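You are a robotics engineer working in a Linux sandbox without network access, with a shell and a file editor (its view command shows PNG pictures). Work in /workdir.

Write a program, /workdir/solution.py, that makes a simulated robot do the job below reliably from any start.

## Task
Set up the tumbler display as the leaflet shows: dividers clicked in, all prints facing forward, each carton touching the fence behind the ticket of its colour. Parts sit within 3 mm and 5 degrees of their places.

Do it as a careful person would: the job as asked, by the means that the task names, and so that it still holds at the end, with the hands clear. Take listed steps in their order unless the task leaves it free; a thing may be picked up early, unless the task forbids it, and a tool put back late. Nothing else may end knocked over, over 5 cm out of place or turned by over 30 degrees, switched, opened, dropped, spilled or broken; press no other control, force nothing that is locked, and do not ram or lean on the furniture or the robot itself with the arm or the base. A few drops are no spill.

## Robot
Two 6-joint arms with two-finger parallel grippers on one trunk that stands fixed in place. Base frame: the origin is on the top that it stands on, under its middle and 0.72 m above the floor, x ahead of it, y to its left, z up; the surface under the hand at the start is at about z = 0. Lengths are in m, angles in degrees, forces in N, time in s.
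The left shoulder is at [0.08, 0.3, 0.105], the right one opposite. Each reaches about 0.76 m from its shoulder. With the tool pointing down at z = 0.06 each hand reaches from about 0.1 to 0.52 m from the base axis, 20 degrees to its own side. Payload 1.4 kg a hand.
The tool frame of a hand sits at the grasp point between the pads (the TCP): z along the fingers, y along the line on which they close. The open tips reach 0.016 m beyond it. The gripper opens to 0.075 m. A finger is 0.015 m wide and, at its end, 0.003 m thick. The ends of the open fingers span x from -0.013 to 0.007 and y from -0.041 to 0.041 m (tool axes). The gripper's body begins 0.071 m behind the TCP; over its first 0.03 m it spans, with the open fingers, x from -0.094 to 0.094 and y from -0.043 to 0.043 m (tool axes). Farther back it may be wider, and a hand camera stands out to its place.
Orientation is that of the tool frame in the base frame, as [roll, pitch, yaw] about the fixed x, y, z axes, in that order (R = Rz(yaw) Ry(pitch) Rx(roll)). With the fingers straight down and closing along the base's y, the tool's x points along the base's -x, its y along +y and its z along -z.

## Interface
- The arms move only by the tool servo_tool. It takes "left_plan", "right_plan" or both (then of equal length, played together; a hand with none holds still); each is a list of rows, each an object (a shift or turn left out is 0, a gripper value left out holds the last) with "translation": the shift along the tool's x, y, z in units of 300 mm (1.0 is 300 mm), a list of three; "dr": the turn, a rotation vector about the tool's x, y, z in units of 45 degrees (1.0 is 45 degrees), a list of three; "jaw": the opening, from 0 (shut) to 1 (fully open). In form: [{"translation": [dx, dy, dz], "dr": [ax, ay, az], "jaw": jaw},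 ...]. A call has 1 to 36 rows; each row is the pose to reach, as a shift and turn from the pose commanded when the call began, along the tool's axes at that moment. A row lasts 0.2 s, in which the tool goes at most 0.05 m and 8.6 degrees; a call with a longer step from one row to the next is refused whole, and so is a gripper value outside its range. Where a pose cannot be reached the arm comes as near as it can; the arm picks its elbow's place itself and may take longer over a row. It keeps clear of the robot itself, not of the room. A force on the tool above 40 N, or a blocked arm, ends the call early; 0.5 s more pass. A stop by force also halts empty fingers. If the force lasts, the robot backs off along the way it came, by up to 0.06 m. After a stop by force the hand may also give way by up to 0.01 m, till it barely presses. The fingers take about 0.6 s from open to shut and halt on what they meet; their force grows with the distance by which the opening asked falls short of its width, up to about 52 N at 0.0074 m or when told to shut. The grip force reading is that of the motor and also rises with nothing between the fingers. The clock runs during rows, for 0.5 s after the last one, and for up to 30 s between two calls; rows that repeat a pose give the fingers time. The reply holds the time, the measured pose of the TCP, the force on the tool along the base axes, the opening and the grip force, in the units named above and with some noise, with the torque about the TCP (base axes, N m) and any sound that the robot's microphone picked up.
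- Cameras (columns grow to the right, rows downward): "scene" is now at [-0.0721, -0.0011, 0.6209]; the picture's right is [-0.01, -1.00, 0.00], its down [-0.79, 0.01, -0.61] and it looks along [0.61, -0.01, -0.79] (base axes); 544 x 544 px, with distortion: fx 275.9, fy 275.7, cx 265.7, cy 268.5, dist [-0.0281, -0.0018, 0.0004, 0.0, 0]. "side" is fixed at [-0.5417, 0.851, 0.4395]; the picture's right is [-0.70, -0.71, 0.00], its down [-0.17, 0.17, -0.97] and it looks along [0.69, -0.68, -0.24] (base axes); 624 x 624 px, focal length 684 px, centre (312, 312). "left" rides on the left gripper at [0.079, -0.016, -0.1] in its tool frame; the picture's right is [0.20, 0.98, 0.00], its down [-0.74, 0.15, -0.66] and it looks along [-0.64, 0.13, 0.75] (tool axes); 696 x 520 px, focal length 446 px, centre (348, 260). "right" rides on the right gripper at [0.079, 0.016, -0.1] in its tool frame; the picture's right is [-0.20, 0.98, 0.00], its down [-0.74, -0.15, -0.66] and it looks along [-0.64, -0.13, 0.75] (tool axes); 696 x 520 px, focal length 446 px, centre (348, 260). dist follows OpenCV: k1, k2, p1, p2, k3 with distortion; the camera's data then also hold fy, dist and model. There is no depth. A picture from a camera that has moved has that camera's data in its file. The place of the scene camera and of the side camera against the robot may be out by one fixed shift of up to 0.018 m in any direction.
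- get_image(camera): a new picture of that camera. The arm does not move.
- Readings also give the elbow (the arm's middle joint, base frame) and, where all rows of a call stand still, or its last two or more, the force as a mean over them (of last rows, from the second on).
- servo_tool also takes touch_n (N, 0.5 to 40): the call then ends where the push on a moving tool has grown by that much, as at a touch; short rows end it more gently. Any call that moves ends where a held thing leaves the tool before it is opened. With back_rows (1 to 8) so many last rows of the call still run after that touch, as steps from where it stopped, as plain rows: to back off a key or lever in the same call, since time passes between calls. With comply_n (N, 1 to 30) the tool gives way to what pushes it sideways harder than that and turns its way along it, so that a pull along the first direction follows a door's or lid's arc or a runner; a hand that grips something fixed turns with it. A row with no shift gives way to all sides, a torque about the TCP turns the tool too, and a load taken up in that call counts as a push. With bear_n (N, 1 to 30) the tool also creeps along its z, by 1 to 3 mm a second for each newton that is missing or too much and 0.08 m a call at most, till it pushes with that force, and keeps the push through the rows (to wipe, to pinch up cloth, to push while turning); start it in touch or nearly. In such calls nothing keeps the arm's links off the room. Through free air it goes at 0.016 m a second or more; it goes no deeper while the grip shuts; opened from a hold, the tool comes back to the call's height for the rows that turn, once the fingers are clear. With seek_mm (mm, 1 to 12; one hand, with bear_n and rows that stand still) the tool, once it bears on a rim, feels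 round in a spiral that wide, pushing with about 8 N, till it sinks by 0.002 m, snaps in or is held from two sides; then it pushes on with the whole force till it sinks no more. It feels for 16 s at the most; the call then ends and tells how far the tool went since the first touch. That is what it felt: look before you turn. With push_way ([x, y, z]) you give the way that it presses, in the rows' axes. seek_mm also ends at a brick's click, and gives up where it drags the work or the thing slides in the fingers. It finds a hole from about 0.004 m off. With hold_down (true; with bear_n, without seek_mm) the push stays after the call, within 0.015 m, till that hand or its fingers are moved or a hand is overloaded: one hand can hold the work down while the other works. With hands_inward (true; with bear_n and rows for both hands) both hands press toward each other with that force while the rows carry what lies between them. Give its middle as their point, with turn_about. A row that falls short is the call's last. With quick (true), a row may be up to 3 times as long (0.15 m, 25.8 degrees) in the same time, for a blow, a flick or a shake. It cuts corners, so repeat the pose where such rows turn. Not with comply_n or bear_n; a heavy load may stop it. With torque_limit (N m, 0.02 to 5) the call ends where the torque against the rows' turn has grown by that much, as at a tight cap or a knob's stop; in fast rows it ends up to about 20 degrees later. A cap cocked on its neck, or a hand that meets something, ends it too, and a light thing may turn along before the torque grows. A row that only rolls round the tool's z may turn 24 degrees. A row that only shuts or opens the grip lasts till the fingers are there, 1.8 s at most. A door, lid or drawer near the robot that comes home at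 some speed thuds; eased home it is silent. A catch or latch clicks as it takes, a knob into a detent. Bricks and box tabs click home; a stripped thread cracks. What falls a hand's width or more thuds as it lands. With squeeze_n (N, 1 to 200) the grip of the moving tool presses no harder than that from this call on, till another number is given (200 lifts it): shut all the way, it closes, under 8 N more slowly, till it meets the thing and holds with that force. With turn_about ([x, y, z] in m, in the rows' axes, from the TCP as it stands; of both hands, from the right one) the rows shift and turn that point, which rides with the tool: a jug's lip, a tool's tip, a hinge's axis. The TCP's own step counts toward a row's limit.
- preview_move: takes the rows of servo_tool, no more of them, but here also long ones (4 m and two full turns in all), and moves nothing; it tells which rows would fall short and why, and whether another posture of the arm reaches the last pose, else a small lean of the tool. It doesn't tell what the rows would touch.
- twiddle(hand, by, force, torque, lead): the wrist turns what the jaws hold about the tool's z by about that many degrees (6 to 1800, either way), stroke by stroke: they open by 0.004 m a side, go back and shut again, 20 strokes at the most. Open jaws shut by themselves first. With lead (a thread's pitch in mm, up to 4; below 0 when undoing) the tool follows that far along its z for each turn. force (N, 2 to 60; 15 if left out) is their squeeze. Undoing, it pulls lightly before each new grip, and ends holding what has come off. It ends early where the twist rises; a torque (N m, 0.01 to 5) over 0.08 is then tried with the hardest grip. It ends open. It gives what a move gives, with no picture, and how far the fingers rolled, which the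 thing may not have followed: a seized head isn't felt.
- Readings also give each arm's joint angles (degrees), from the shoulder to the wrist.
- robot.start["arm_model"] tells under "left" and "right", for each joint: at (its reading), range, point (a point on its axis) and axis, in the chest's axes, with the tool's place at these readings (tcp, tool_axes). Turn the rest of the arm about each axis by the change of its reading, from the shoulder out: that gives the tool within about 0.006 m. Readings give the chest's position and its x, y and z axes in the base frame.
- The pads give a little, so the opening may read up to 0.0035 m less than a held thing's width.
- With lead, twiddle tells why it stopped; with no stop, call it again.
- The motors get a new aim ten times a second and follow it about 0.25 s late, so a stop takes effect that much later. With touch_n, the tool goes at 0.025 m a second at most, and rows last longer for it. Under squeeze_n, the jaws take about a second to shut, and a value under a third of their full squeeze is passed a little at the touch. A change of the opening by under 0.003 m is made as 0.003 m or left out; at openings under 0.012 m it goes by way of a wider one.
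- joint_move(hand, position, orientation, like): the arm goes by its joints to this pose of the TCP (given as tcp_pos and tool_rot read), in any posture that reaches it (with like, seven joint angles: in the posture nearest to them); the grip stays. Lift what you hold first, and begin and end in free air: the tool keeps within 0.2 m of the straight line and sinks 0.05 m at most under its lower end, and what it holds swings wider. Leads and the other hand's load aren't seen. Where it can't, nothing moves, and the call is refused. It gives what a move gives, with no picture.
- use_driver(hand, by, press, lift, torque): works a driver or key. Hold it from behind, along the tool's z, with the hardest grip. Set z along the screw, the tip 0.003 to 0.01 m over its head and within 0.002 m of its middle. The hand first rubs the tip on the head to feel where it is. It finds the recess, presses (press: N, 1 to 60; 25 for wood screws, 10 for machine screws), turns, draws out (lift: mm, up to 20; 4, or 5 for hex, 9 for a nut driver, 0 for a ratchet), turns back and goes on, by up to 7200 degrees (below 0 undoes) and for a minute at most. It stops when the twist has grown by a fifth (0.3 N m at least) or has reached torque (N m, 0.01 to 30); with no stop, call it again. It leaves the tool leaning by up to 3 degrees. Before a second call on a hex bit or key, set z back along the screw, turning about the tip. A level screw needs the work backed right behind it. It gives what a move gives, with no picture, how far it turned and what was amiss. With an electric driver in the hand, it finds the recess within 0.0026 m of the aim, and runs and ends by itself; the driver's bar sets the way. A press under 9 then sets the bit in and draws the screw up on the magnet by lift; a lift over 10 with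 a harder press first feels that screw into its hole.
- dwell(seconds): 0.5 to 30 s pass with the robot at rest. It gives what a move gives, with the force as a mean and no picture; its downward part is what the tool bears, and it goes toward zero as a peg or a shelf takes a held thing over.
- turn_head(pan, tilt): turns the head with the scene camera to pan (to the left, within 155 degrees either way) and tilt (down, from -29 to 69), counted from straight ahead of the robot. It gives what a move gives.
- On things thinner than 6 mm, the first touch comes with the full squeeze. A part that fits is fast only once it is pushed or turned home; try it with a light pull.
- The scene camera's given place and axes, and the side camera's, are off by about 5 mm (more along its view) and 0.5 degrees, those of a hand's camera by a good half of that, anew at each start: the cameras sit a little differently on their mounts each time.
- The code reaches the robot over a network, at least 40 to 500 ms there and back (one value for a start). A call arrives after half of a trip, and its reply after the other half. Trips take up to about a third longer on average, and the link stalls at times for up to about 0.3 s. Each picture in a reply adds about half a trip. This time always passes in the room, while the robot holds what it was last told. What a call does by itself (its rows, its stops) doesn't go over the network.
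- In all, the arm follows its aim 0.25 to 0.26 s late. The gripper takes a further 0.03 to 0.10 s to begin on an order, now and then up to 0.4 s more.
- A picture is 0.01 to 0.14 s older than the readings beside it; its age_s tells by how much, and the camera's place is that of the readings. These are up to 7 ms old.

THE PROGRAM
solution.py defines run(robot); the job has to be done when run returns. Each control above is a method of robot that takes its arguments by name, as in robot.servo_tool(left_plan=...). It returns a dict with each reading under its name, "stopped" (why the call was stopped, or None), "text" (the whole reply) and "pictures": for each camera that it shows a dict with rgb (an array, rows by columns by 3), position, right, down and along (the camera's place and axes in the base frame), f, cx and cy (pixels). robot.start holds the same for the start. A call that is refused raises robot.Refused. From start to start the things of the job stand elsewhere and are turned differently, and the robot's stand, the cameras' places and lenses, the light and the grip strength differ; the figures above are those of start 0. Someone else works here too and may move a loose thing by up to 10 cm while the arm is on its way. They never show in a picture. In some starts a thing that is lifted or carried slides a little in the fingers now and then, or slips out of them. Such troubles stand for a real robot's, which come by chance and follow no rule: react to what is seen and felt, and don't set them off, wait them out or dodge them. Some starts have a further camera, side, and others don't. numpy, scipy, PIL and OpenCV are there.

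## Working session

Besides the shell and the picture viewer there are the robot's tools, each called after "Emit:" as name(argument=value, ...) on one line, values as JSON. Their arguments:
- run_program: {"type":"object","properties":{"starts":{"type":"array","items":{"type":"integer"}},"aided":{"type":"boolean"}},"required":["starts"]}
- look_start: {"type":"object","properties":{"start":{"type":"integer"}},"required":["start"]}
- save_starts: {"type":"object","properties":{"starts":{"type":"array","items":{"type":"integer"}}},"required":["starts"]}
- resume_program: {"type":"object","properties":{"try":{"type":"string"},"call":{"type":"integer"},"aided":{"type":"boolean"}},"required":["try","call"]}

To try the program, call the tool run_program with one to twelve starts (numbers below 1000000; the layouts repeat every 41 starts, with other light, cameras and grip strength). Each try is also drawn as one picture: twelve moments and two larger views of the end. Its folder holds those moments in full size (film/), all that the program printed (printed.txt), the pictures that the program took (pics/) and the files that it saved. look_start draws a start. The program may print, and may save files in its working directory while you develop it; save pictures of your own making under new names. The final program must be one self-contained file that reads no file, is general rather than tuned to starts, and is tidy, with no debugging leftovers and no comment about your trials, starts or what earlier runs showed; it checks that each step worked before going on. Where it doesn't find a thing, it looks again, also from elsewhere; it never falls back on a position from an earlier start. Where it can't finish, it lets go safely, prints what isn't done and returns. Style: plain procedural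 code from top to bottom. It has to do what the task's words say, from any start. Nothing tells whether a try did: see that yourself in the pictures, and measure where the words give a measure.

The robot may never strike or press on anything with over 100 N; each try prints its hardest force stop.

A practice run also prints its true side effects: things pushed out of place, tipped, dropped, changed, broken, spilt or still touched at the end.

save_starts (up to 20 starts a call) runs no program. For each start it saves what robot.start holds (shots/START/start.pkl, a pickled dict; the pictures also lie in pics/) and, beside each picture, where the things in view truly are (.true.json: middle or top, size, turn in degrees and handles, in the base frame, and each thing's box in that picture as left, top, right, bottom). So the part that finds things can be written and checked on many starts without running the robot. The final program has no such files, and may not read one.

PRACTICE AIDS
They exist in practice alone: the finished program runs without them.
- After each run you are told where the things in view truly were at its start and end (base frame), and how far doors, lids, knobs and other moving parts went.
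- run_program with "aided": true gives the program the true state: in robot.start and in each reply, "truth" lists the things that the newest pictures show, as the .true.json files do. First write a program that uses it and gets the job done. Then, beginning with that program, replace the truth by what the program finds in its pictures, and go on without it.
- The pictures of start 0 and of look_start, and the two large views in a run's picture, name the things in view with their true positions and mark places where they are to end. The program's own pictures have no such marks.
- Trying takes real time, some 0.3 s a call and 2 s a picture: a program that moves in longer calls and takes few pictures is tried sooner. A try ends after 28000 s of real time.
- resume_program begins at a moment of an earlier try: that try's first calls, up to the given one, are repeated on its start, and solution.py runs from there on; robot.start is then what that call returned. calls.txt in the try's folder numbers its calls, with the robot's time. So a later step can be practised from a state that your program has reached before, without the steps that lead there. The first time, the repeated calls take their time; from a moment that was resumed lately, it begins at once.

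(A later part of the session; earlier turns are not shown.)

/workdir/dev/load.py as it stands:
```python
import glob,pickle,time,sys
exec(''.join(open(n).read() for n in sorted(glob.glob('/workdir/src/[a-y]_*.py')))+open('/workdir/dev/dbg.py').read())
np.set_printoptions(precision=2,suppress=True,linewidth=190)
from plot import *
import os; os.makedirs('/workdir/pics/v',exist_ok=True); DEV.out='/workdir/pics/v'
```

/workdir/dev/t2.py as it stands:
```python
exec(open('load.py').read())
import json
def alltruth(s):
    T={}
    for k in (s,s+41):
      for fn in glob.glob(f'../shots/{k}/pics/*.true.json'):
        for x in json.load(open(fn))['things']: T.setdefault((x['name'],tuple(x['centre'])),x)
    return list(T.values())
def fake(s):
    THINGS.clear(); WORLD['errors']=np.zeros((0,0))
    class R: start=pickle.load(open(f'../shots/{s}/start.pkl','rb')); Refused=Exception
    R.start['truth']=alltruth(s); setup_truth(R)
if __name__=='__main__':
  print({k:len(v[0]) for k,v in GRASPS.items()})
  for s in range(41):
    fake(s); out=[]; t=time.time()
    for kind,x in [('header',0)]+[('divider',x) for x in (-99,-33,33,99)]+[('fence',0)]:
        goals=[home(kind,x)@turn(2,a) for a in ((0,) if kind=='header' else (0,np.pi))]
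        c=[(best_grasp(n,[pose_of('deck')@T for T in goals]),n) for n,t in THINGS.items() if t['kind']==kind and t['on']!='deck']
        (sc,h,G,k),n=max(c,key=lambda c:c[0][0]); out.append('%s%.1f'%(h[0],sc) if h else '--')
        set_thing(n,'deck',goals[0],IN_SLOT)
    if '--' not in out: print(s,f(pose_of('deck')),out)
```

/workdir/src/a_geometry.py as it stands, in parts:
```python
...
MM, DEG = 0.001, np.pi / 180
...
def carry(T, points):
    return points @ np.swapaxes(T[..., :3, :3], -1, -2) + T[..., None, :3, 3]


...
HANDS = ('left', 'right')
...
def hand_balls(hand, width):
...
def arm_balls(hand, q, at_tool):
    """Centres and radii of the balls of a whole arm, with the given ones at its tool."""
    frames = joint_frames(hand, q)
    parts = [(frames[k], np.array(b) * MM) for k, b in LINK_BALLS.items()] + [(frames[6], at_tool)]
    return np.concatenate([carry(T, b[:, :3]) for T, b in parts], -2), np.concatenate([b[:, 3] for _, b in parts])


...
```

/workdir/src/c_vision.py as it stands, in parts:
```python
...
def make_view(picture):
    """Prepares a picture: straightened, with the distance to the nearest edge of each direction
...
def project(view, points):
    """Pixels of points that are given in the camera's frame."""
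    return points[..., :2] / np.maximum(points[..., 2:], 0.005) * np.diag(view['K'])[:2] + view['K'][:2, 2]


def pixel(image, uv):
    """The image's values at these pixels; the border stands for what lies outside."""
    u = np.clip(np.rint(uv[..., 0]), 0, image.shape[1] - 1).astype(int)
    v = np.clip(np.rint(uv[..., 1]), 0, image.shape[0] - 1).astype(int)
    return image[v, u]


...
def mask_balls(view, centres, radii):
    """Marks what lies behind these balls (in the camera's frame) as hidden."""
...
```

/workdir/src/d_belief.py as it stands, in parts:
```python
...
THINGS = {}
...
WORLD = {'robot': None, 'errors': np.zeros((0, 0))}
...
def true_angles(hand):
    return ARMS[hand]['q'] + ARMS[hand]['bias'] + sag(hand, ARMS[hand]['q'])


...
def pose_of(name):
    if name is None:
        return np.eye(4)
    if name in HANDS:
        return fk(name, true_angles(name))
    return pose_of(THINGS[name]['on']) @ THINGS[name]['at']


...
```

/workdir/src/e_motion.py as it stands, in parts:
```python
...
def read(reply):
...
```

Emit:
run_program(starts=[44,45,46,47,48,49,50,51,52,53,54,55], aided=true)

```text
start 44: the program ran to its end; ended at 10 s after 3 calls; force stops 0; side effects: none; picture: runs/024_start44/film.png
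truly, at the start (base frame, m): display deck middle [0.311, -0.156, 0.019], turned -84.0 degrees; front fence middle [0.338, 0.15, 0.023], turned -90.0 degrees; header board middle [0.384, 0.15, 0.1], turned -90.0 degrees; little tumbler carton middle [0.415, -0.436, 0.063], turned 83.0 degrees; yellow price ticket middle [0.17, -0.43, 0.024], turned -90.0 degrees; little tumbler carton middle [0.282, -0.507, 0.063], turned 37.0 degrees; pink price ticket middle [0.17, -0.492, 0.024], turned -90.0 degrees; little tumbler carton middle [0.321, -0.35, 0.063], turned 23.0 degrees; blue price ticket middle [0.17, -0.368, 0.024], turned -90.0 degrees; lane divider middle [0.21, 0.18, 0.034], turned -90.0 degrees; lane divider middle [0.21, 0.14, 0.034], turned -90.0 degrees; lane divider middle [0.21, 0.1, 0.034], turned -90.0 degrees; lane divider middle [0.21, 0.06, 0.034], turned -90.0 degrees; tumbler shipping case middle [0.6, 0.36, 0.068], turned -87.0 degrees; leaflet middle [0.558, -0.138, 0.133], turned -98.0 degrees
truly, at the end (base frame, m): display deck middle [0.311, -0.156, 0.019], turned -84.0 degrees; front fence middle [0.338, 0.15, 0.023], turned -90.0 degrees; header board middle [0.384, 0.15, 0.1], turned -90.0 degrees; little tumbler carton middle [0.415, -0.436, 0.063], turned 83.0 degrees; yellow price ticket middle [0.17, -0.43, 0.024], turned -90.0 degrees; little tumbler carton middle [0.282, -0.507, 0.063], turned 37.0 degrees; pink price ticket middle [0.17, -0.492, 0.024], turned -90.0 degrees; little tumbler carton middle [0.321, -0.35, 0.063], turned 23.0 degrees; blue price ticket middle [0.17, -0.368, 0.024], turned -90.0 degrees; lane divider middle [0.21, 0.18, 0.034], turned -90.0 degrees; lane divider middle [0.21, 0.14, 0.034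], turned -90.0 degrees; lane divider middle [0.21, 0.1, 0.034], turned -90.0 degrees; lane divider middle [0.21, 0.06, 0.034], turned -90.0 degrees

start 45: the program ran to its end; ended at 10 s after 3 calls; force stops 0; side effects: none; picture: runs/024_start45/film.png
truly, at the start (base frame, m): display deck middle [0.234, -0.127, 0.019], turned 163.0 degrees; front fence middle [0.338, 0.15, 0.023], turned -90.0 degrees; header board middle [0.384, 0.15, 0.1], turned -90.0 degrees; little tumbler carton middle [0.305, -0.434, 0.063], turned 102.0 degrees; yellow price ticket middle [0.17, -0.43, 0.024], turned -90.0 degrees; little tumbler carton middle [0.394, -0.466, 0.063], turned 38.0 degrees; pink price ticket middle [0.17, -0.492, 0.024], turned -90.0 degrees; little tumbler carton middle [0.232, -0.312, 0.063], turned 113.0 degrees; blue price ticket middle [0.17, -0.368, 0.024], turned -90.0 degrees; lane divider middle [0.21, 0.18, 0.034], turned -90.0 degrees; lane divider middle [0.21, 0.14, 0.034], turned -90.0 degrees; lane divider middle [0.21, 0.1, 0.034], turned -90.0 degrees; lane divider middle [0.21, 0.06, 0.034], turned -90.0 degrees; tumbler shipping case middle [0.6, 0.36, 0.068], turned -87.0 degrees; leaflet middle [0.512, -0.128, 0.133], turned -88.0 degrees
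truly, at the end (base frame, m): display deck middle [0.234, -0.127, 0.019], turned 163.0 degrees; front fence middle [0.338, 0.15, 0.023], turned -90.0 degrees; header board middle [0.382, 0.15, 0.1], turned -90.0 degrees; little tumbler carton middle [0.305, -0.434, 0.063], turned 102.0 degrees; yellow price ticket middle [0.17, -0.43, 0.024], turned -90.0 degrees; little tumbler carton middle [0.394, -0.466, 0.063], turned 38.0 degrees; pink price ticket middle [0.17, -0.492, 0.024], turned -90.0 degrees; little tumbler carton middle [0.232, -0.312, 0.063], turned 113.0 degrees; blue price ticket middle [0.17, -0.368, 0.024], turned -90.0 degrees; lane divider middle [0.21, 0.18, 0.034], turned -90.0 degrees; lane divider middle [0.21, 0.14, 0.034], turned -90.0 degrees; lane divider middle [0.21, 0.1, 0.034], turned -90.0 degrees; lane divider middle [0.21, 0.06, 0.034], turned -90.0 degrees

start 46: the program ran to its end; ended at 10 s after 3 calls; force stops 0; side effects: none; picture: runs/024_start46/film.png
truly, at the start (base frame, m): display deck middle [0.287, 0.101, 0.019], turned 41.0 degrees; front fence middle [0.438, 0.4, 0.023], turned -90.0 degrees; header board middle [0.484, 0.4, 0.1], turned -90.0 degrees; little tumbler carton middle [0.329, -0.183, 0.063], turned 85.0 degrees; yellow price ticket middle [0.27, -0.18, 0.024], turned -90.0 degrees; little tumbler carton middle [0.377, -0.285, 0.063], turned 32.0 degrees; pink price ticket middle [0.27, -0.242, 0.024], turned -90.0 degrees; little tumbler carton middle [0.447, -0.108, 0.063], turned 124.0 degrees; blue price ticket middle [0.27, -0.118, 0.024], turned -90.0 degrees; lane divider middle [0.31, 0.43, 0.034], turned -90.0 degrees; lane divider middle [0.31, 0.39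, 0.034], turned -90.0 degrees; lane divider middle [0.31, 0.35, 0.034], turned -90.0 degrees; lane divider middle [0.31, 0.31, 0.034], turned -90.0 degrees; leaflet middle [0.675, -0.118, 0.133], turned -98.0 degrees
truly, at the end (base frame, m): display deck middle [0.287, 0.101, 0.019], turned 41.0 degrees; front fence middle [0.438, 0.4, 0.023], turned -90.0 degrees; header board middle [0.484, 0.4, 0.1], turned -90.0 degrees; little tumbler carton middle [0.329, -0.183, 0.063], turned 85.0 degrees; yellow price ticket middle [0.27, -0.18, 0.024], turned -90.0 degrees; little tumbler carton middle [0.377, -0.285, 0.063], turned 32.0 degrees; pink price ticket middle [0.27, -0.242, 0.024], turned -90.0 degrees; little tumbler carton middle [0.447, -0.108, 0.063], turned 124.0 degrees; blue price ticket middle [0.27, -0.118, 0.024], turned -90.0 degrees; lane divider middle [0.31, 0.43, 0.034], turned -90.0 degrees; lane divider middle [0.31, 0.39, 0.034], turned -90.0 degrees; lane divider middle [0.31, 0.35, 0.034], turned -90.0 degrees; lane divider middle [0.31, 0.31, 0.034], turned -90.0 degrees

start 47: the program ran to its end; ended at 12 s after 3 calls; force stops 0; side effects: none; picture: runs/024_start47/film.png
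truly, at the start (base frame, m): display deck middle [0.28, -0.102, 0.019], turned -59.0 degrees; front fence middle [0.288, 0.2, 0.023], turned -90.0 degrees; header board middle [0.334, 0.2, 0.1], turned -90.0 degrees; little tumbler carton middle [0.219, -0.387, 0.063], turned 109.0 degrees; yellow price ticket middle [0.12, -0.38, 0.024], turned -90.0 degrees; little tumbler carton middle [0.31, -0.411, 0.063], turned -177.0 degrees; pink price ticket middle [0.12, -0.442, 0.024], turned -90.0 degrees; little tumbler carton middle [0.178, -0.304, 0.063], turned 94.0 degrees; blue price ticket middle [0.12, -0.318, 0.024], turned -90.0 degrees; lane divider middle [0.16, 0.23, 0.034], turned -90.0 degrees; lane divider middle [0.16, 0.19, 0.034], turned -90.0 degrees; lane divider middle [0.16, 0.15, 0.034], turned -90.0 degrees; lane divider middle [0.16, 0.11, 0.034], turned -90.0 degrees; tumbler shipping case middle [0.55, 0.41, 0.068], turned -87.0 degrees
truly, at the end (base frame, m): display deck middle [0.28, -0.102, 0.019], turned -59.0 degrees; front fence middle [0.288, 0.2, 0.023], turned -90.0 degrees; header board middle [0.334, 0.2, 0.1], turned -90.0 degrees; little tumbler carton middle [0.219, -0.387, 0.063], turned 109.0 degrees; yellow price ticket middle [0.12, -0.38, 0.024], turned -90.0 degrees; little tumbler carton middle [0.31, -0.411, 0.063], turned -177.0 degrees; pink price ticket middle [0.12, -0.442, 0.024], turned -90.0 degrees; little tumbler carton middle [0.178, -0.304, 0.063], turned 94.0 degrees; blue price ticket middle [0.12, -0.318, 0.024], turned -90.0 degrees; lane divider middle [0.16, 0.23, 0.034], turned -90.0 degrees; lane divider middle [0.16, 0.19, 0.034], turned -90.0 degrees; lane divider middle [0.16, 0.15, 0.034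], turned -90.0 degrees; lane divider middle [0.16, 0.11, 0.034], turned -90.0 degrees

start 48: the program ran to its end; ended at 9 s after 3 calls; force stops 0; side effects: none; picture: runs/024_start48/film.png
truly, at the start (base frame, m): display deck middle [0.242, 0.031, 0.019], turned -158.0 degrees; front fence middle [0.438, 0.3, 0.023], turned -90.0 degrees; header board middle [0.484, 0.3, 0.1], turned -90.0 degrees; little tumbler carton middle [0.397, -0.28, 0.063], turned 149.0 degrees; yellow price ticket middle [0.27, -0.28, 0.024], turned -90.0 degrees; little tumbler carton middle [0.362, -0.413, 0.063], turned 14.0 degrees; pink price ticket middle [0.27, -0.342, 0.024], turned -90.0 degrees; little tumbler carton middle [0.453, -0.105, 0.063], turned -73.0 degrees; blue price ticket middle [0.27, -0.218, 0.024], turned -90.0 degrees; lane divider middle [0.31, 0.33, 0.034], turned -90.0 degrees; lane divider middle [0.31, 0.29, 0.034], turned -90.0 degrees; lane divider middle [0.31, 0.25, 0.034], turned -90.0 degrees; lane divider middle [0.31, 0.21, 0.034], turned -90.0 degrees; leaflet middle [0.638, -0.2, 0.133], turned -86.0 degrees
truly, at the end (base frame, m): display deck middle [0.242, 0.031, 0.019], turned -158.0 degrees; front fence middle [0.438, 0.3, 0.023], turned -90.0 degrees; header board middle [0.484, 0.3, 0.1], turned -90.0 degrees; little tumbler carton middle [0.397, -0.28, 0.063], turned 149.0 degrees; yellow price ticket middle [0.27, -0.28, 0.024], turned -90.0 degrees; little tumbler carton middle [0.362, -0.413, 0.063], turned 14.0 degrees; pink price ticket middle [0.27, -0.342, 0.024], turned -90.0 degrees; little tumbler carton middle [0.453, -0.105, 0.063], turned -73.0 degrees; blue price ticket middle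 [0.27, -0.218, 0.024], turned -90.0 degrees; lane divider middle [0.31, 0.33, 0.034], turned -90.0 degrees; lane divider middle [0.31, 0.29, 0.034], turned -90.0 degrees; lane divider middle [0.31, 0.25, 0.034], turned -90.0 degrees; lane divider middle [0.31, 0.21, 0.034], turned -90.0 degrees

start 49: the program ran to its end; ended at 10 s after 3 calls; force stops 0; side effects: none; picture: runs/024_start49/film.png
truly, at the start (base frame, m): display deck middle [0.305, -0.028, 0.019], turned 160.0 degrees; front fence middle [0.438, 0.3, 0.023], turned -90.0 degrees; header board middle [0.484, 0.3, 0.1], turned -90.0 degrees; little tumbler carton middle [0.488, -0.201, 0.063], turned 90.0 degrees; yellow price ticket middle [0.27, -0.28, 0.024], turned -90.0 degrees; little tumbler carton middle [0.484, -0.361, 0.063], turned -28.0 degrees; pink price ticket middle [0.27, -0.342, 0.024], turned -90.0 degrees; little tumbler carton middle [0.366, -0.226, 0.063], turned 62.0 degrees; blue price ticket middle [0.27, -0.218, 0.024], turned -90.0 degrees; lane divider middle [0.31, 0.33, 0.034], turned -90.0 degrees; lane divider middle [0.31, 0.29, 0.034], turned -90.0 degrees; lane divider middle [0.31, 0.25, 0.034], turned -90.0 degrees; lane divider middle [0.31, 0.21, 0.034], turned -90.0 degrees; leaflet middle [0.643, -0.085, 0.133], turned -93.0 degrees
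truly, at the end (base frame, m): display deck middle [0.305, -0.028, 0.019], turned 160.0 degrees; front fence middle [0.438, 0.3, 0.023], turned -90.0 degrees; header board middle [0.484, 0.3, 0.1], turned -90.0 degrees; little tumbler carton middle [0.488, -0.201, 0.063], turned 90.0 degrees; yellow price ticket middle [0.27, -0.28, 0.024], turned -90.0 degrees; little tumbler carton middle [0.484, -0.361, 0.063], turned -28.0 degrees; pink price ticket middle [0.27, -0.342, 0.024], turned -90.0 degrees; little tumbler carton middle [0.366, -0.226, 0.063], turned 62.0 degrees; blue price ticket middle [0.27, -0.218, 0.024], turned -90.0 degrees; lane divider middle [0.31, 0.33, 0.034], turned -90.0 degrees; lane divider middle [0.31, 0.29, 0.034], turned -90.0 degrees; lane divider middle [0.31, 0.25, 0.034], turned -90.0 degrees; lane divider middle [0.31, 0.21, 0.034], turned -90.0 degrees

start 50: the program ran to its end; ended at 9 s after 3 calls; force stops 0; side effects: none; picture: runs/024_start50/film.png
truly, at the start (base frame, m): display deck middle [0.303, 0.016, 0.019], turned -5.0 degrees; front fence middle [0.438, 0.3, 0.023], turned -90.0 degrees; header board middle [0.484, 0.3, 0.1], turned -90.0 degrees; little tumbler carton middle [0.522, -0.225, 0.063], turned 61.0 degrees; yellow price ticket middle [0.27, -0.28, 0.024], turned -90.0 degrees; little tumbler carton middle [0.495, -0.328, 0.063], turned 158.0 degrees; pink price ticket middle [0.27, -0.342, 0.024], turned -90.0 degrees; little tumbler carton middle [0.399, -0.132, 0.063], turned 96.0 degrees; blue price ticket middle [0.27, -0.218, 0.024], turned -90.0 degrees; lane divider middle [0.31, 0.33, 0.034], turned -90.0 degrees; lane divider middle [0.31, 0.29, 0.034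], turned -90.0 degrees; lane divider middle [0.31, 0.25, 0.034], turned -90.0 degrees; lane divider middle [0.31, 0.21, 0.034], turned -90.0 degrees; leaflet middle [0.698, -0.189, 0.133], turned -86.0 degrees
truly, at the end (base frame, m): display deck middle [0.303, 0.016, 0.019], turned -5.0 degrees; front fence middle [0.438, 0.3, 0.023], turned -90.0 degrees; header board middle [0.484, 0.3, 0.1], turned -90.0 degrees; little tumbler carton middle [0.522, -0.225, 0.063], turned 61.0 degrees; yellow price ticket middle [0.27, -0.28, 0.024], turned -90.0 degrees; little tumbler carton middle [0.495, -0.328, 0.063], turned 158.0 degrees; pink price ticket middle [0.27, -0.342, 0.024], turned -90.0 degrees; little tumbler carton middle [0.399, -0.132, 0.063], turned 96.0 degrees; blue price ticket middle [0.27, -0.218, 0.024], turned -90.0 degrees; lane divider middle [0.31, 0.33, 0.034], turned -90.0 degrees; lane divider middle [0.31, 0.29, 0.034], turned -90.0 degrees; lane divider middle [0.31, 0.25, 0.034], turned -90.0 degrees; lane divider middle [0.31, 0.21, 0.034], turned -90.0 degrees

start 51: the program ran to its end; ended at 10 s after 3 calls; force stops 0; side effects: none; picture: runs/024_start51/film.png
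truly, at the start (base frame, m): display deck middle [0.333, 0.018, 0.019], turned 13.0 degrees; front fence middle [0.438, 0.3, 0.023], turned -90.0 degrees; header board middle [0.484, 0.3, 0.1], turned -90.0 degrees; little tumbler carton middle [0.483, -0.327, 0.063], turned 82.0 degrees; yellow price ticket middle [0.27, -0.28, 0.024], turned -90.0 degrees; little tumbler carton middle [0.362, -0.322, 0.063], turned 30.0 degrees; pink price ticket middle [0.27, -0.342, 0.024], turned -90.0 degrees; little tumbler carton middle [0.438, -0.145, 0.063], turned 80.0 degrees; blue price ticket middle [0.27, -0.218, 0.024], turned -90.0 degrees; lane divider middle [0.31, 0.33, 0.034], turned -90.0 degrees; lane divider middle [0.31, 0.29, 0.034], turned -90.0 degrees; lane divider middle [0.31, 0.25, 0.034], turned -90.0 degrees; lane divider middle [0.31, 0.21, 0.034], turned -90.0 degrees; leaflet middle [0.687, -0.019, 0.133], turned -87.0 degrees
truly, at the end (base frame, m): display deck middle [0.333, 0.018, 0.019], turned 13.0 degrees; front fence middle [0.438, 0.3, 0.023], turned -90.0 degrees; header board middle [0.484, 0.3, 0.1], turned -90.0 degrees; little tumbler carton middle [0.483, -0.327, 0.063], turned 82.0 degrees; yellow price ticket middle [0.27, -0.28, 0.024], turned -90.0 degrees; little tumbler carton middle [0.362, -0.322, 0.063], turned 30.0 degrees; pink price ticket middle [0.27, -0.342, 0.024], turned -90.0 degrees; little tumbler carton middle [0.438, -0.145, 0.063], turned 80.0 degrees; blue price ticket middle [0.27, -0.218, 0.024], turned -90.0 degrees; lane divider middle [0.31, 0.33, 0.034], turned -90.0 degrees; lane divider middle [0.31, 0.29, 0.034], turned -90.0 degrees; lane divider middle [0.31, 0.25, 0.034], turned -90.0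 degrees; lane divider middle [0.31, 0.21, 0.034], turned -90.0 degrees

start 52: the program ran to its end; ended at 10 s after 3 calls; force stops 0; side effects: none; picture: runs/024_start52/film.png
truly, at the start (base frame, m): display deck middle [0.384, -0.189, 0.019], turned 76.0 degrees; front fence middle [0.388, 0.15, 0.023], turned -90.0 degrees; header board middle [0.434, 0.15, 0.1], turned -90.0 degrees; little tumbler carton middle [0.447, -0.457, 0.063], turned 52.0 degrees; yellow price ticket middle [0.22, -0.43, 0.024], turned -90.0 degrees; little tumbler carton middle [0.317, -0.475, 0.063], turned 80.0 degrees; pink price ticket middle [0.22, -0.492, 0.024], turned -90.0 degrees; little tumbler carton middle [0.281, -0.394, 0.063], turned -97.0 degrees; blue price ticket middle [0.22, -0.368, 0.024], turned -90.0 degrees; lane divider middle [0.26, 0.18, 0.034], turned -90.0 degrees; lane divider middle [0.26, 0.14, 0.034], turned -90.0 degrees; lane divider middle [0.26, 0.1, 0.034], turned -90.0 degrees; lane divider middle [0.26, 0.06, 0.034], turned -90.0 degrees; tumbler shipping case middle [0.65, 0.36, 0.068], turned -87.0 degrees
truly, at the end (base frame, m): display deck middle [0.384, -0.189, 0.019], turned 76.0 degrees; front fence middle [0.388, 0.15, 0.023], turned -90.0 degrees; header board middle [0.434, 0.15, 0.1], turned -90.0 degrees; little tumbler carton middle [0.447, -0.457, 0.063], turned 52.0 degrees; yellow price ticket middle [0.22, -0.43, 0.024], turned -90.0 degrees; little tumbler carton middle [0.317, -0.475, 0.063], turned 80.0 degrees; pink price ticket middle [0.22, -0.492, 0.024], turned -90.0 degrees; little tumbler carton middle [0.281, -0.394, 0.063], turned -97.0 degrees; blue price ticket middle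 [0.22, -0.368, 0.024], turned -90.0 degrees; lane divider middle [0.26, 0.18, 0.034], turned -90.0 degrees; lane divider middle [0.26, 0.14, 0.034], turned -90.0 degrees; lane divider middle [0.26, 0.1, 0.034], turned -90.0 degrees; lane divider middle [0.26, 0.06, 0.034], turned -90.0 degrees

start 53: the program ran to its end; ended at 10 s after 3 calls; force stops 0; side effects: none; picture: runs/024_start53/film.png
truly, at the start (base frame, m): display deck middle [0.361, 0.043, 0.019], turned 140.0 degrees; front fence middle [0.593, 0.185, 0.023], turned -135.0 degrees; header board middle [0.625, 0.153, 0.1], turned -135.0 degrees; little tumbler carton middle [0.101, -0.142, 0.063], turned 40.0 degrees; yellow price ticket middle [0.064, -0.106, 0.024], turned -135.0 degrees; little tumbler carton middle [0.223, -0.243, 0.063], turned 79.0 degrees; pink price ticket middle [0.02, -0.15, 0.024], turned -135.0 degrees; little tumbler carton middle [0.247, -0.062, 0.063], turned 79.0 degrees; blue price ticket middle [0.107, -0.062, 0.024], turned -135.0 degrees; lane divider middle [0.523, 0.297, 0.034], turned -135.0 degrees; lane divider middle [0.495, 0.269, 0.034], turned -135.0 degrees; lane divider middle [0.467, 0.24, 0.034], turned -135.0 degrees; lane divider middle [0.438, 0.212, 0.034], turned -135.0 degrees; leaflet middle [0.461, -0.291, 0.133], turned -128.0 degrees
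truly, at the end (base frame, m): display deck middle [0.361, 0.043, 0.019], turned 140.0 degrees; front fence middle [0.593, 0.185, 0.023], turned -135.0 degrees; header board middle [0.625, 0.153, 0.1], turned -135.0 degrees; little tumbler carton middle [0.101, -0.142, 0.063], turned 40.0 degrees; yellow price ticket middle [0.064, -0.106, 0.024], turned -135.0 degrees; little tumbler carton middle [0.223, -0.243, 0.063], turned 79.0 degrees; pink price ticket middle [0.02, -0.15, 0.024], turned -135.0 degrees; little tumbler carton middle [0.247, -0.062, 0.063], turned 79.0 degrees; blue price ticket middle [0.107, -0.062, 0.024], turned -135.0 degrees; lane divider middle [0.523, 0.297, 0.034], turned -135.0 degrees; lane divider middle [0.495, 0.269, 0.034], turned -135.0 degrees; lane divider middle [0.467, 0.24, 0.034], turned -135.0 degrees; lane divider middle [0.438, 0.212, 0.034], turned -135.0 degrees

start 54: the program ran to its end; ended at 9 s after 3 calls; force stops 0; side effects: none; picture: runs/024_start54/film.png
truly, at the start (base frame, m): display deck middle [0.366, 0.006, 0.019], turned -171.0 degrees; front fence middle [0.438, 0.3, 0.023], turned -90.0 degrees; header board middle [0.484, 0.3, 0.1], turned -90.0 degrees; little tumbler carton middle [0.472, -0.275, 0.063], turned 95.0 degrees; yellow price ticket middle [0.27, -0.28, 0.024], turned -90.0 degrees; little tumbler carton middle [0.489, -0.378, 0.063], turned -1.0 degrees; pink price ticket middle [0.27, -0.342, 0.024], turned -90.0 degrees; little tumbler carton middle [0.379, -0.227, 0.063], turned 121.0 degrees; blue price ticket middle [0.27, -0.218, 0.024], turned -90.0 degrees; lane divider middle [0.31, 0.33, 0.034], turned -90.0 degrees; lane divider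 middle [0.31, 0.29, 0.034], turned -90.0 degrees; lane divider middle [0.31, 0.25, 0.034], turned -90.0 degrees; lane divider middle [0.31, 0.21, 0.034], turned -90.0 degrees; leaflet middle [0.666, -0.053, 0.133], turned -102.0 degrees
truly, at the end (base frame, m): display deck middle [0.366, 0.006, 0.019], turned -171.0 degrees; front fence middle [0.438, 0.3, 0.023], turned -90.0 degrees; header board middle [0.484, 0.3, 0.1], turned -90.0 degrees; little tumbler carton middle [0.472, -0.275, 0.063], turned 95.0 degrees; yellow price ticket middle [0.27, -0.28, 0.024], turned -90.0 degrees; little tumbler carton middle [0.489, -0.378, 0.063], turned -1.0 degrees; pink price ticket middle [0.27, -0.342, 0.024], turned -90.0 degrees; little tumbler carton middle [0.379, -0.227, 0.063], turned 121.0 degrees; blue price ticket middle [0.27, -0.218, 0.024], turned -90.0 degrees; lane divider middle [0.31, 0.33, 0.034], turned -90.0 degrees; lane divider middle [0.31, 0.29, 0.034], turned -90.0 degrees; lane divider middle [0.31, 0.25, 0.034], turned -90.0 degrees; lane divider middle [0.31, 0.21, 0.034], turned -90.0 degrees

start 55: the program ran to its end; ended at 10 s after 3 calls; force stops 0; side effects: none; picture: runs/024_start55/film.png
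truly, at the start (base frame, m): display deck middle [0.337, -0.209, 0.019], turned 73.0 degrees; front fence middle [0.338, 0.1, 0.023], turned -90.0 degrees; header board middle [0.384, 0.1, 0.1], turned -90.0 degrees; little tumbler carton middle [0.372, -0.465, 0.063], turned 72.0 degrees; yellow price ticket middle [0.17, -0.48, 0.024], turned -90.0 degrees; little tumbler carton middle [0.257, -0.563, 0.063], turned 76.0 degrees; pink price ticket middle [0.17, -0.542, 0.024], turned -90.0 degrees; little tumbler carton middle [0.232, -0.41, 0.063], turned 76.0 degrees; blue price ticket middle [0.17, -0.418, 0.024], turned -90.0 degrees; lane divider middle [0.21, 0.13, 0.034], turned -90.0 degrees; lane divider middle [0.21, 0.09, 0.034], turned -90.0 degrees; lane divider middle [0.21, 0.05, 0.034], turned -90.0 degrees; lane divider middle [0.21, 0.01, 0.034], turned -90.0 degrees; leaflet middle [0.589, -0.376, 0.133], turned -91.0 degrees; tumbler shipping case middle [0.6, 0.31, 0.068], turned -87.0 degrees
truly, at the end (base frame, m): display deck middle [0.337, -0.209, 0.019], turned 73.0 degrees; front fence middle [0.338, 0.1, 0.023], turned -90.0 degrees; header board middle [0.384, 0.1, 0.1], turned -90.0 degrees; little tumbler carton middle [0.372, -0.465, 0.063], turned 72.0 degrees; yellow price ticket middle [0.17, -0.48, 0.024], turned -90.0 degrees; little tumbler carton middle [0.257, -0.563, 0.063], turned 76.0 degrees; pink price ticket middle [0.17, -0.542, 0.024], turned -90.0 degrees; little tumbler carton middle [0.232, -0.41, 0.063], turned 76.0 degrees; blue price ticket middle [0.17, -0.418, 0.024], turned -90.0 degrees; lane divider middle [0.21, 0.13, 0.034], turned -90.0 degrees; lane divider middle [0.21, 0.09, 0.034], turned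 -90.0 degrees; lane divider middle [0.21, 0.05, 0.034], turned -90.0 degrees; lane divider middle [0.21, 0.01, 0.034], turned -90.0 degrees
```

```bash
cd /workdir; cat runs/024_start44/out.txt | cut -c1-300 | head; python3 -c "
import cv2,numpy as np,pickle
ims=[pickle.load(open(f'runs/024_start{s}/survey.pkl','rb'))['pic']['rgb'][...,::-1] for s in (44,46,47,52,53,55)]
ims=[cv2.resize(i[60:460,:],None,fx=1,fy=1) for i in ims]
cv2.imwrite('pics/a.png',np.vstack([np.hstack(ims[:3]),np.hstack(ims[3:])]))"
```

```text
None [1.1 -1.1 1.5 -0.6 1.0 0.3]
None [0.1 -0.5 0.5 -0.2 0.0 -0.3]
taken [-13.4, 51.9]
```

View /workdir/pics/a.png

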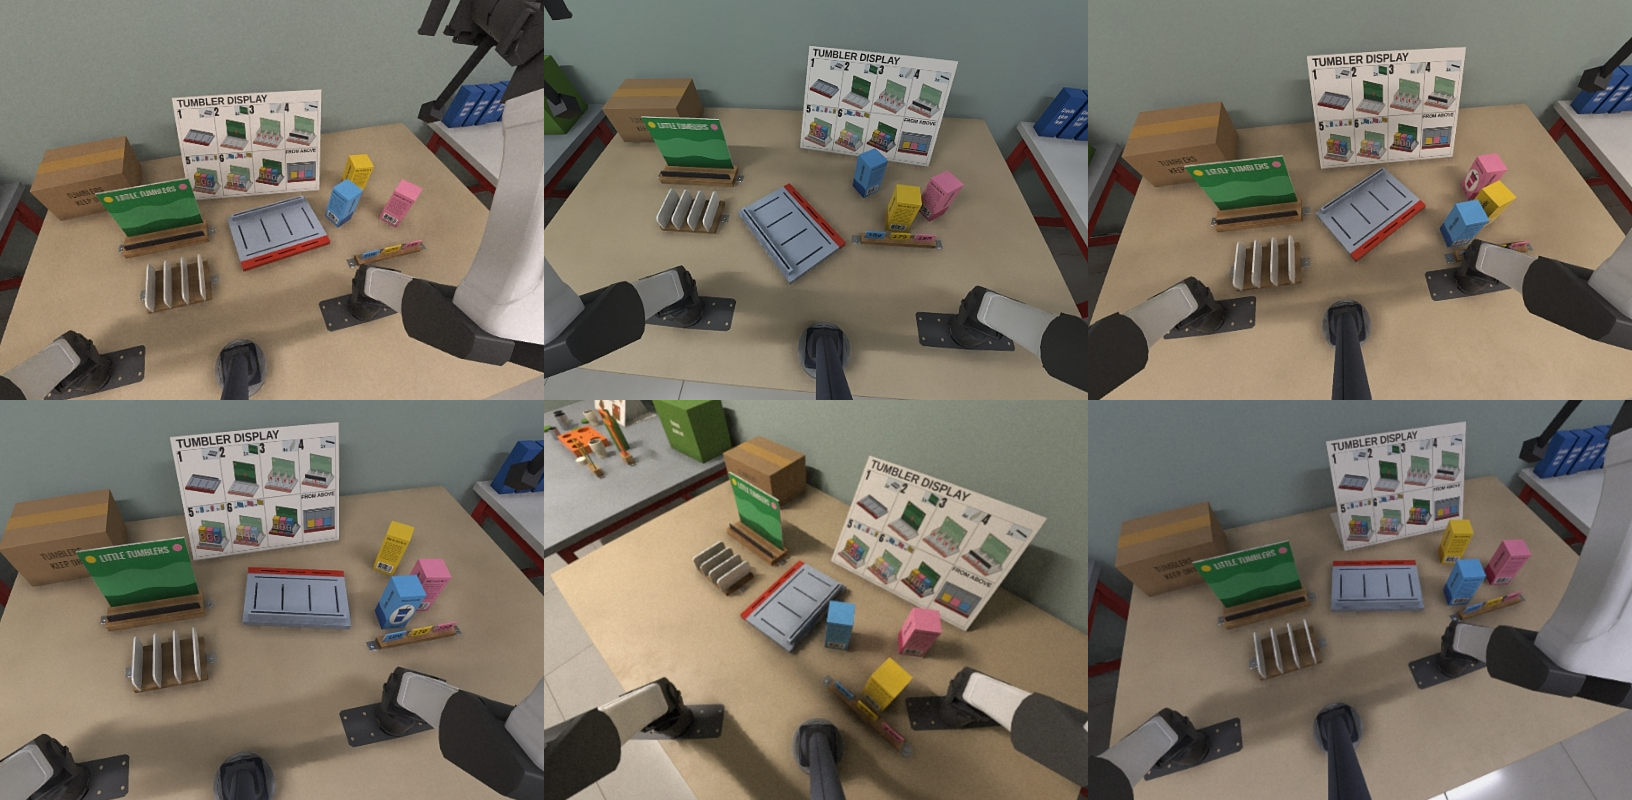

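```bash
cd /workdir/dev; cat > p1.py <<'EOF'
exec(open('t2.py').read().split("if __name__")[0])
# colour statistics
P={'green':('header',[(x,-2,z) for x in range(-80,81,20) for z in range(60,140,15)]),
   'red':('deck',[(x,-80,18) for x in (-110,-100,-33,33,100,110)]),
   'slate':('deck',[(x,y,18) for x in (-66,0,66) for y in (-20,0,20)]),
   'top0':('yellow carton',[(x,y,125) for x in (-10,10) for y in (-10,10)]),
   'top1':('pink carton',[(x,y,125) for x in (-10,10) for y in (-10,10)]),
   'top2':('blue carton',[(x,y,125) for x in (-10,10) for y in (-10,10)]),
   'leaf':('leaflet',[(x,-2,z) for x in range(-180,181,20) for z in range(30,280,20)]),
   'table':('deck',[(x,y,0) for x in (-150,150) for y in (-50,0,50)])}
R={}
for s in range(41):
    fake(s); v=make_view(WORLD['robot'].start['pictures']['scene']); C=inv(v['T'])
    for h in HANDS:
        c,r=arm_balls(h,true_angles(h),hand_balls(h,.075)); mask_balls(v,carry(C,c),r)
    for k,(n,p) in P.items():
        if n not in THINGS: continue
        p=carry(C@pose_of(n),np.array(p)*MM); uv=project(v,p); ok=p[:,2]<pixel(v['free'],uv)
        if ok.sum()<3: continue
        c=np.median(pixel(v['rgb'],uv[ok]),0)
        h,sa,va=cv2.cvtColor(c[None,None].astype('f4')/255,cv2.COLOR_RGB2HSV)[0,0]
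        if k.startswith('top'): k='yellow' if 30<h<70 else 'blue' if 180<h<240 else 'pink' if h>300 else 'x'
        R.setdefault(k,[]).append([h if k!='red' else (h+180)%360-180,sa,va,*np.log((c[[0,2]]+8)/(c[1]+8))])
for k,a in R.items(): print(k,len(a),'\n',np.percentile(a,[3,15,50,85,97],axis=0).T)
EOF
python3 p1.py; ls ../runs/023_start0/pics | wc -l
```

```text
green 41 
 [[124.34 125.7  130.3  134.34 136.1 ]
 [  0.44   0.46   0.48   0.5    0.53]
 [  0.28   0.32   0.38   0.47   0.57]
 [ -0.65  -0.62  -0.58  -0.55  -0.52]
 [ -0.54  -0.5   -0.46  -0.41  -0.38]]
red 41 
 [[-18.01  -0.27   5.04  16.92  35.04]
 [  0.11   0.26   0.54   0.74   0.8 ]
 [  0.37   0.43   0.51   0.62   0.71]
 [  0.1    0.14   0.62   1.02   1.08]
 [ -0.28  -0.24  -0.16   0.     0.06]]
slate 41 
 [[210.63 213.58 219.15 226.09 238.59]
 [  0.06   0.08   0.13   0.17   0.19]
 [  0.46   0.51   0.58   0.68   0.8 ]
 [ -0.09  -0.07  -0.05  -0.02  -0.  ]
 [  0.04   0.05   0.08   0.11   0.13]]
blue 26 
 [[204.41 205.87 207.4  209.14 210.79]
 [  0.43   0.47   0.52   0.56   0.57]
 [  0.49   0.55   0.58   0.67   0.76]
 [ -0.48  -0.47  -0.43  -0.38  -0.32]
 [  0.2    0.23   0.25   0.29   0.33]]
leaf 36 
 [[ 14.45  22.25  30.91 235.13 328.92]
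 [  0.02   0.04   0.09   0.13   0.16]
 [  0.48   0.52   0.56   0.69   0.72]
 [  0.01   0.02   0.04   0.07   0.09]
 [ -0.09  -0.07  -0.04   0.     0.03]]
table 41 
 [[27.29 29.27 33.14 38.   48.47]
 [ 0.09  0.14  0.25  0.3   0.33]
 [ 0.42  0.45  0.52  0.65  0.67]
 [ 0.02  0.05  0.11  0.14  0.16]
 [-0.24 -0.2  -0.16 -0.1  -0.04]]
pink 17 
 [[324.33 337.13 341.44 347.92 352.43]
 [  0.28   0.34   0.39   0.42   0.45]
 [  0.55   0.6    0.74   0.96   1.  ]
 [  0.31   0.4    0.48   0.52   0.56]
 [  0.06   0.12   0.16   0.21   0.21]]
yellow 13 
 [[36.46 43.54 45.3  47.2  48.16]
 [ 0.24  0.63  0.72  0.74  0.75]
 [ 0.45  0.52  0.61  0.8   0.85]
 [ 0.06  0.15  0.17  0.19  0.21]
 [-1.1  -1.06 -0.99 -0.75 -0.26]]
400
```

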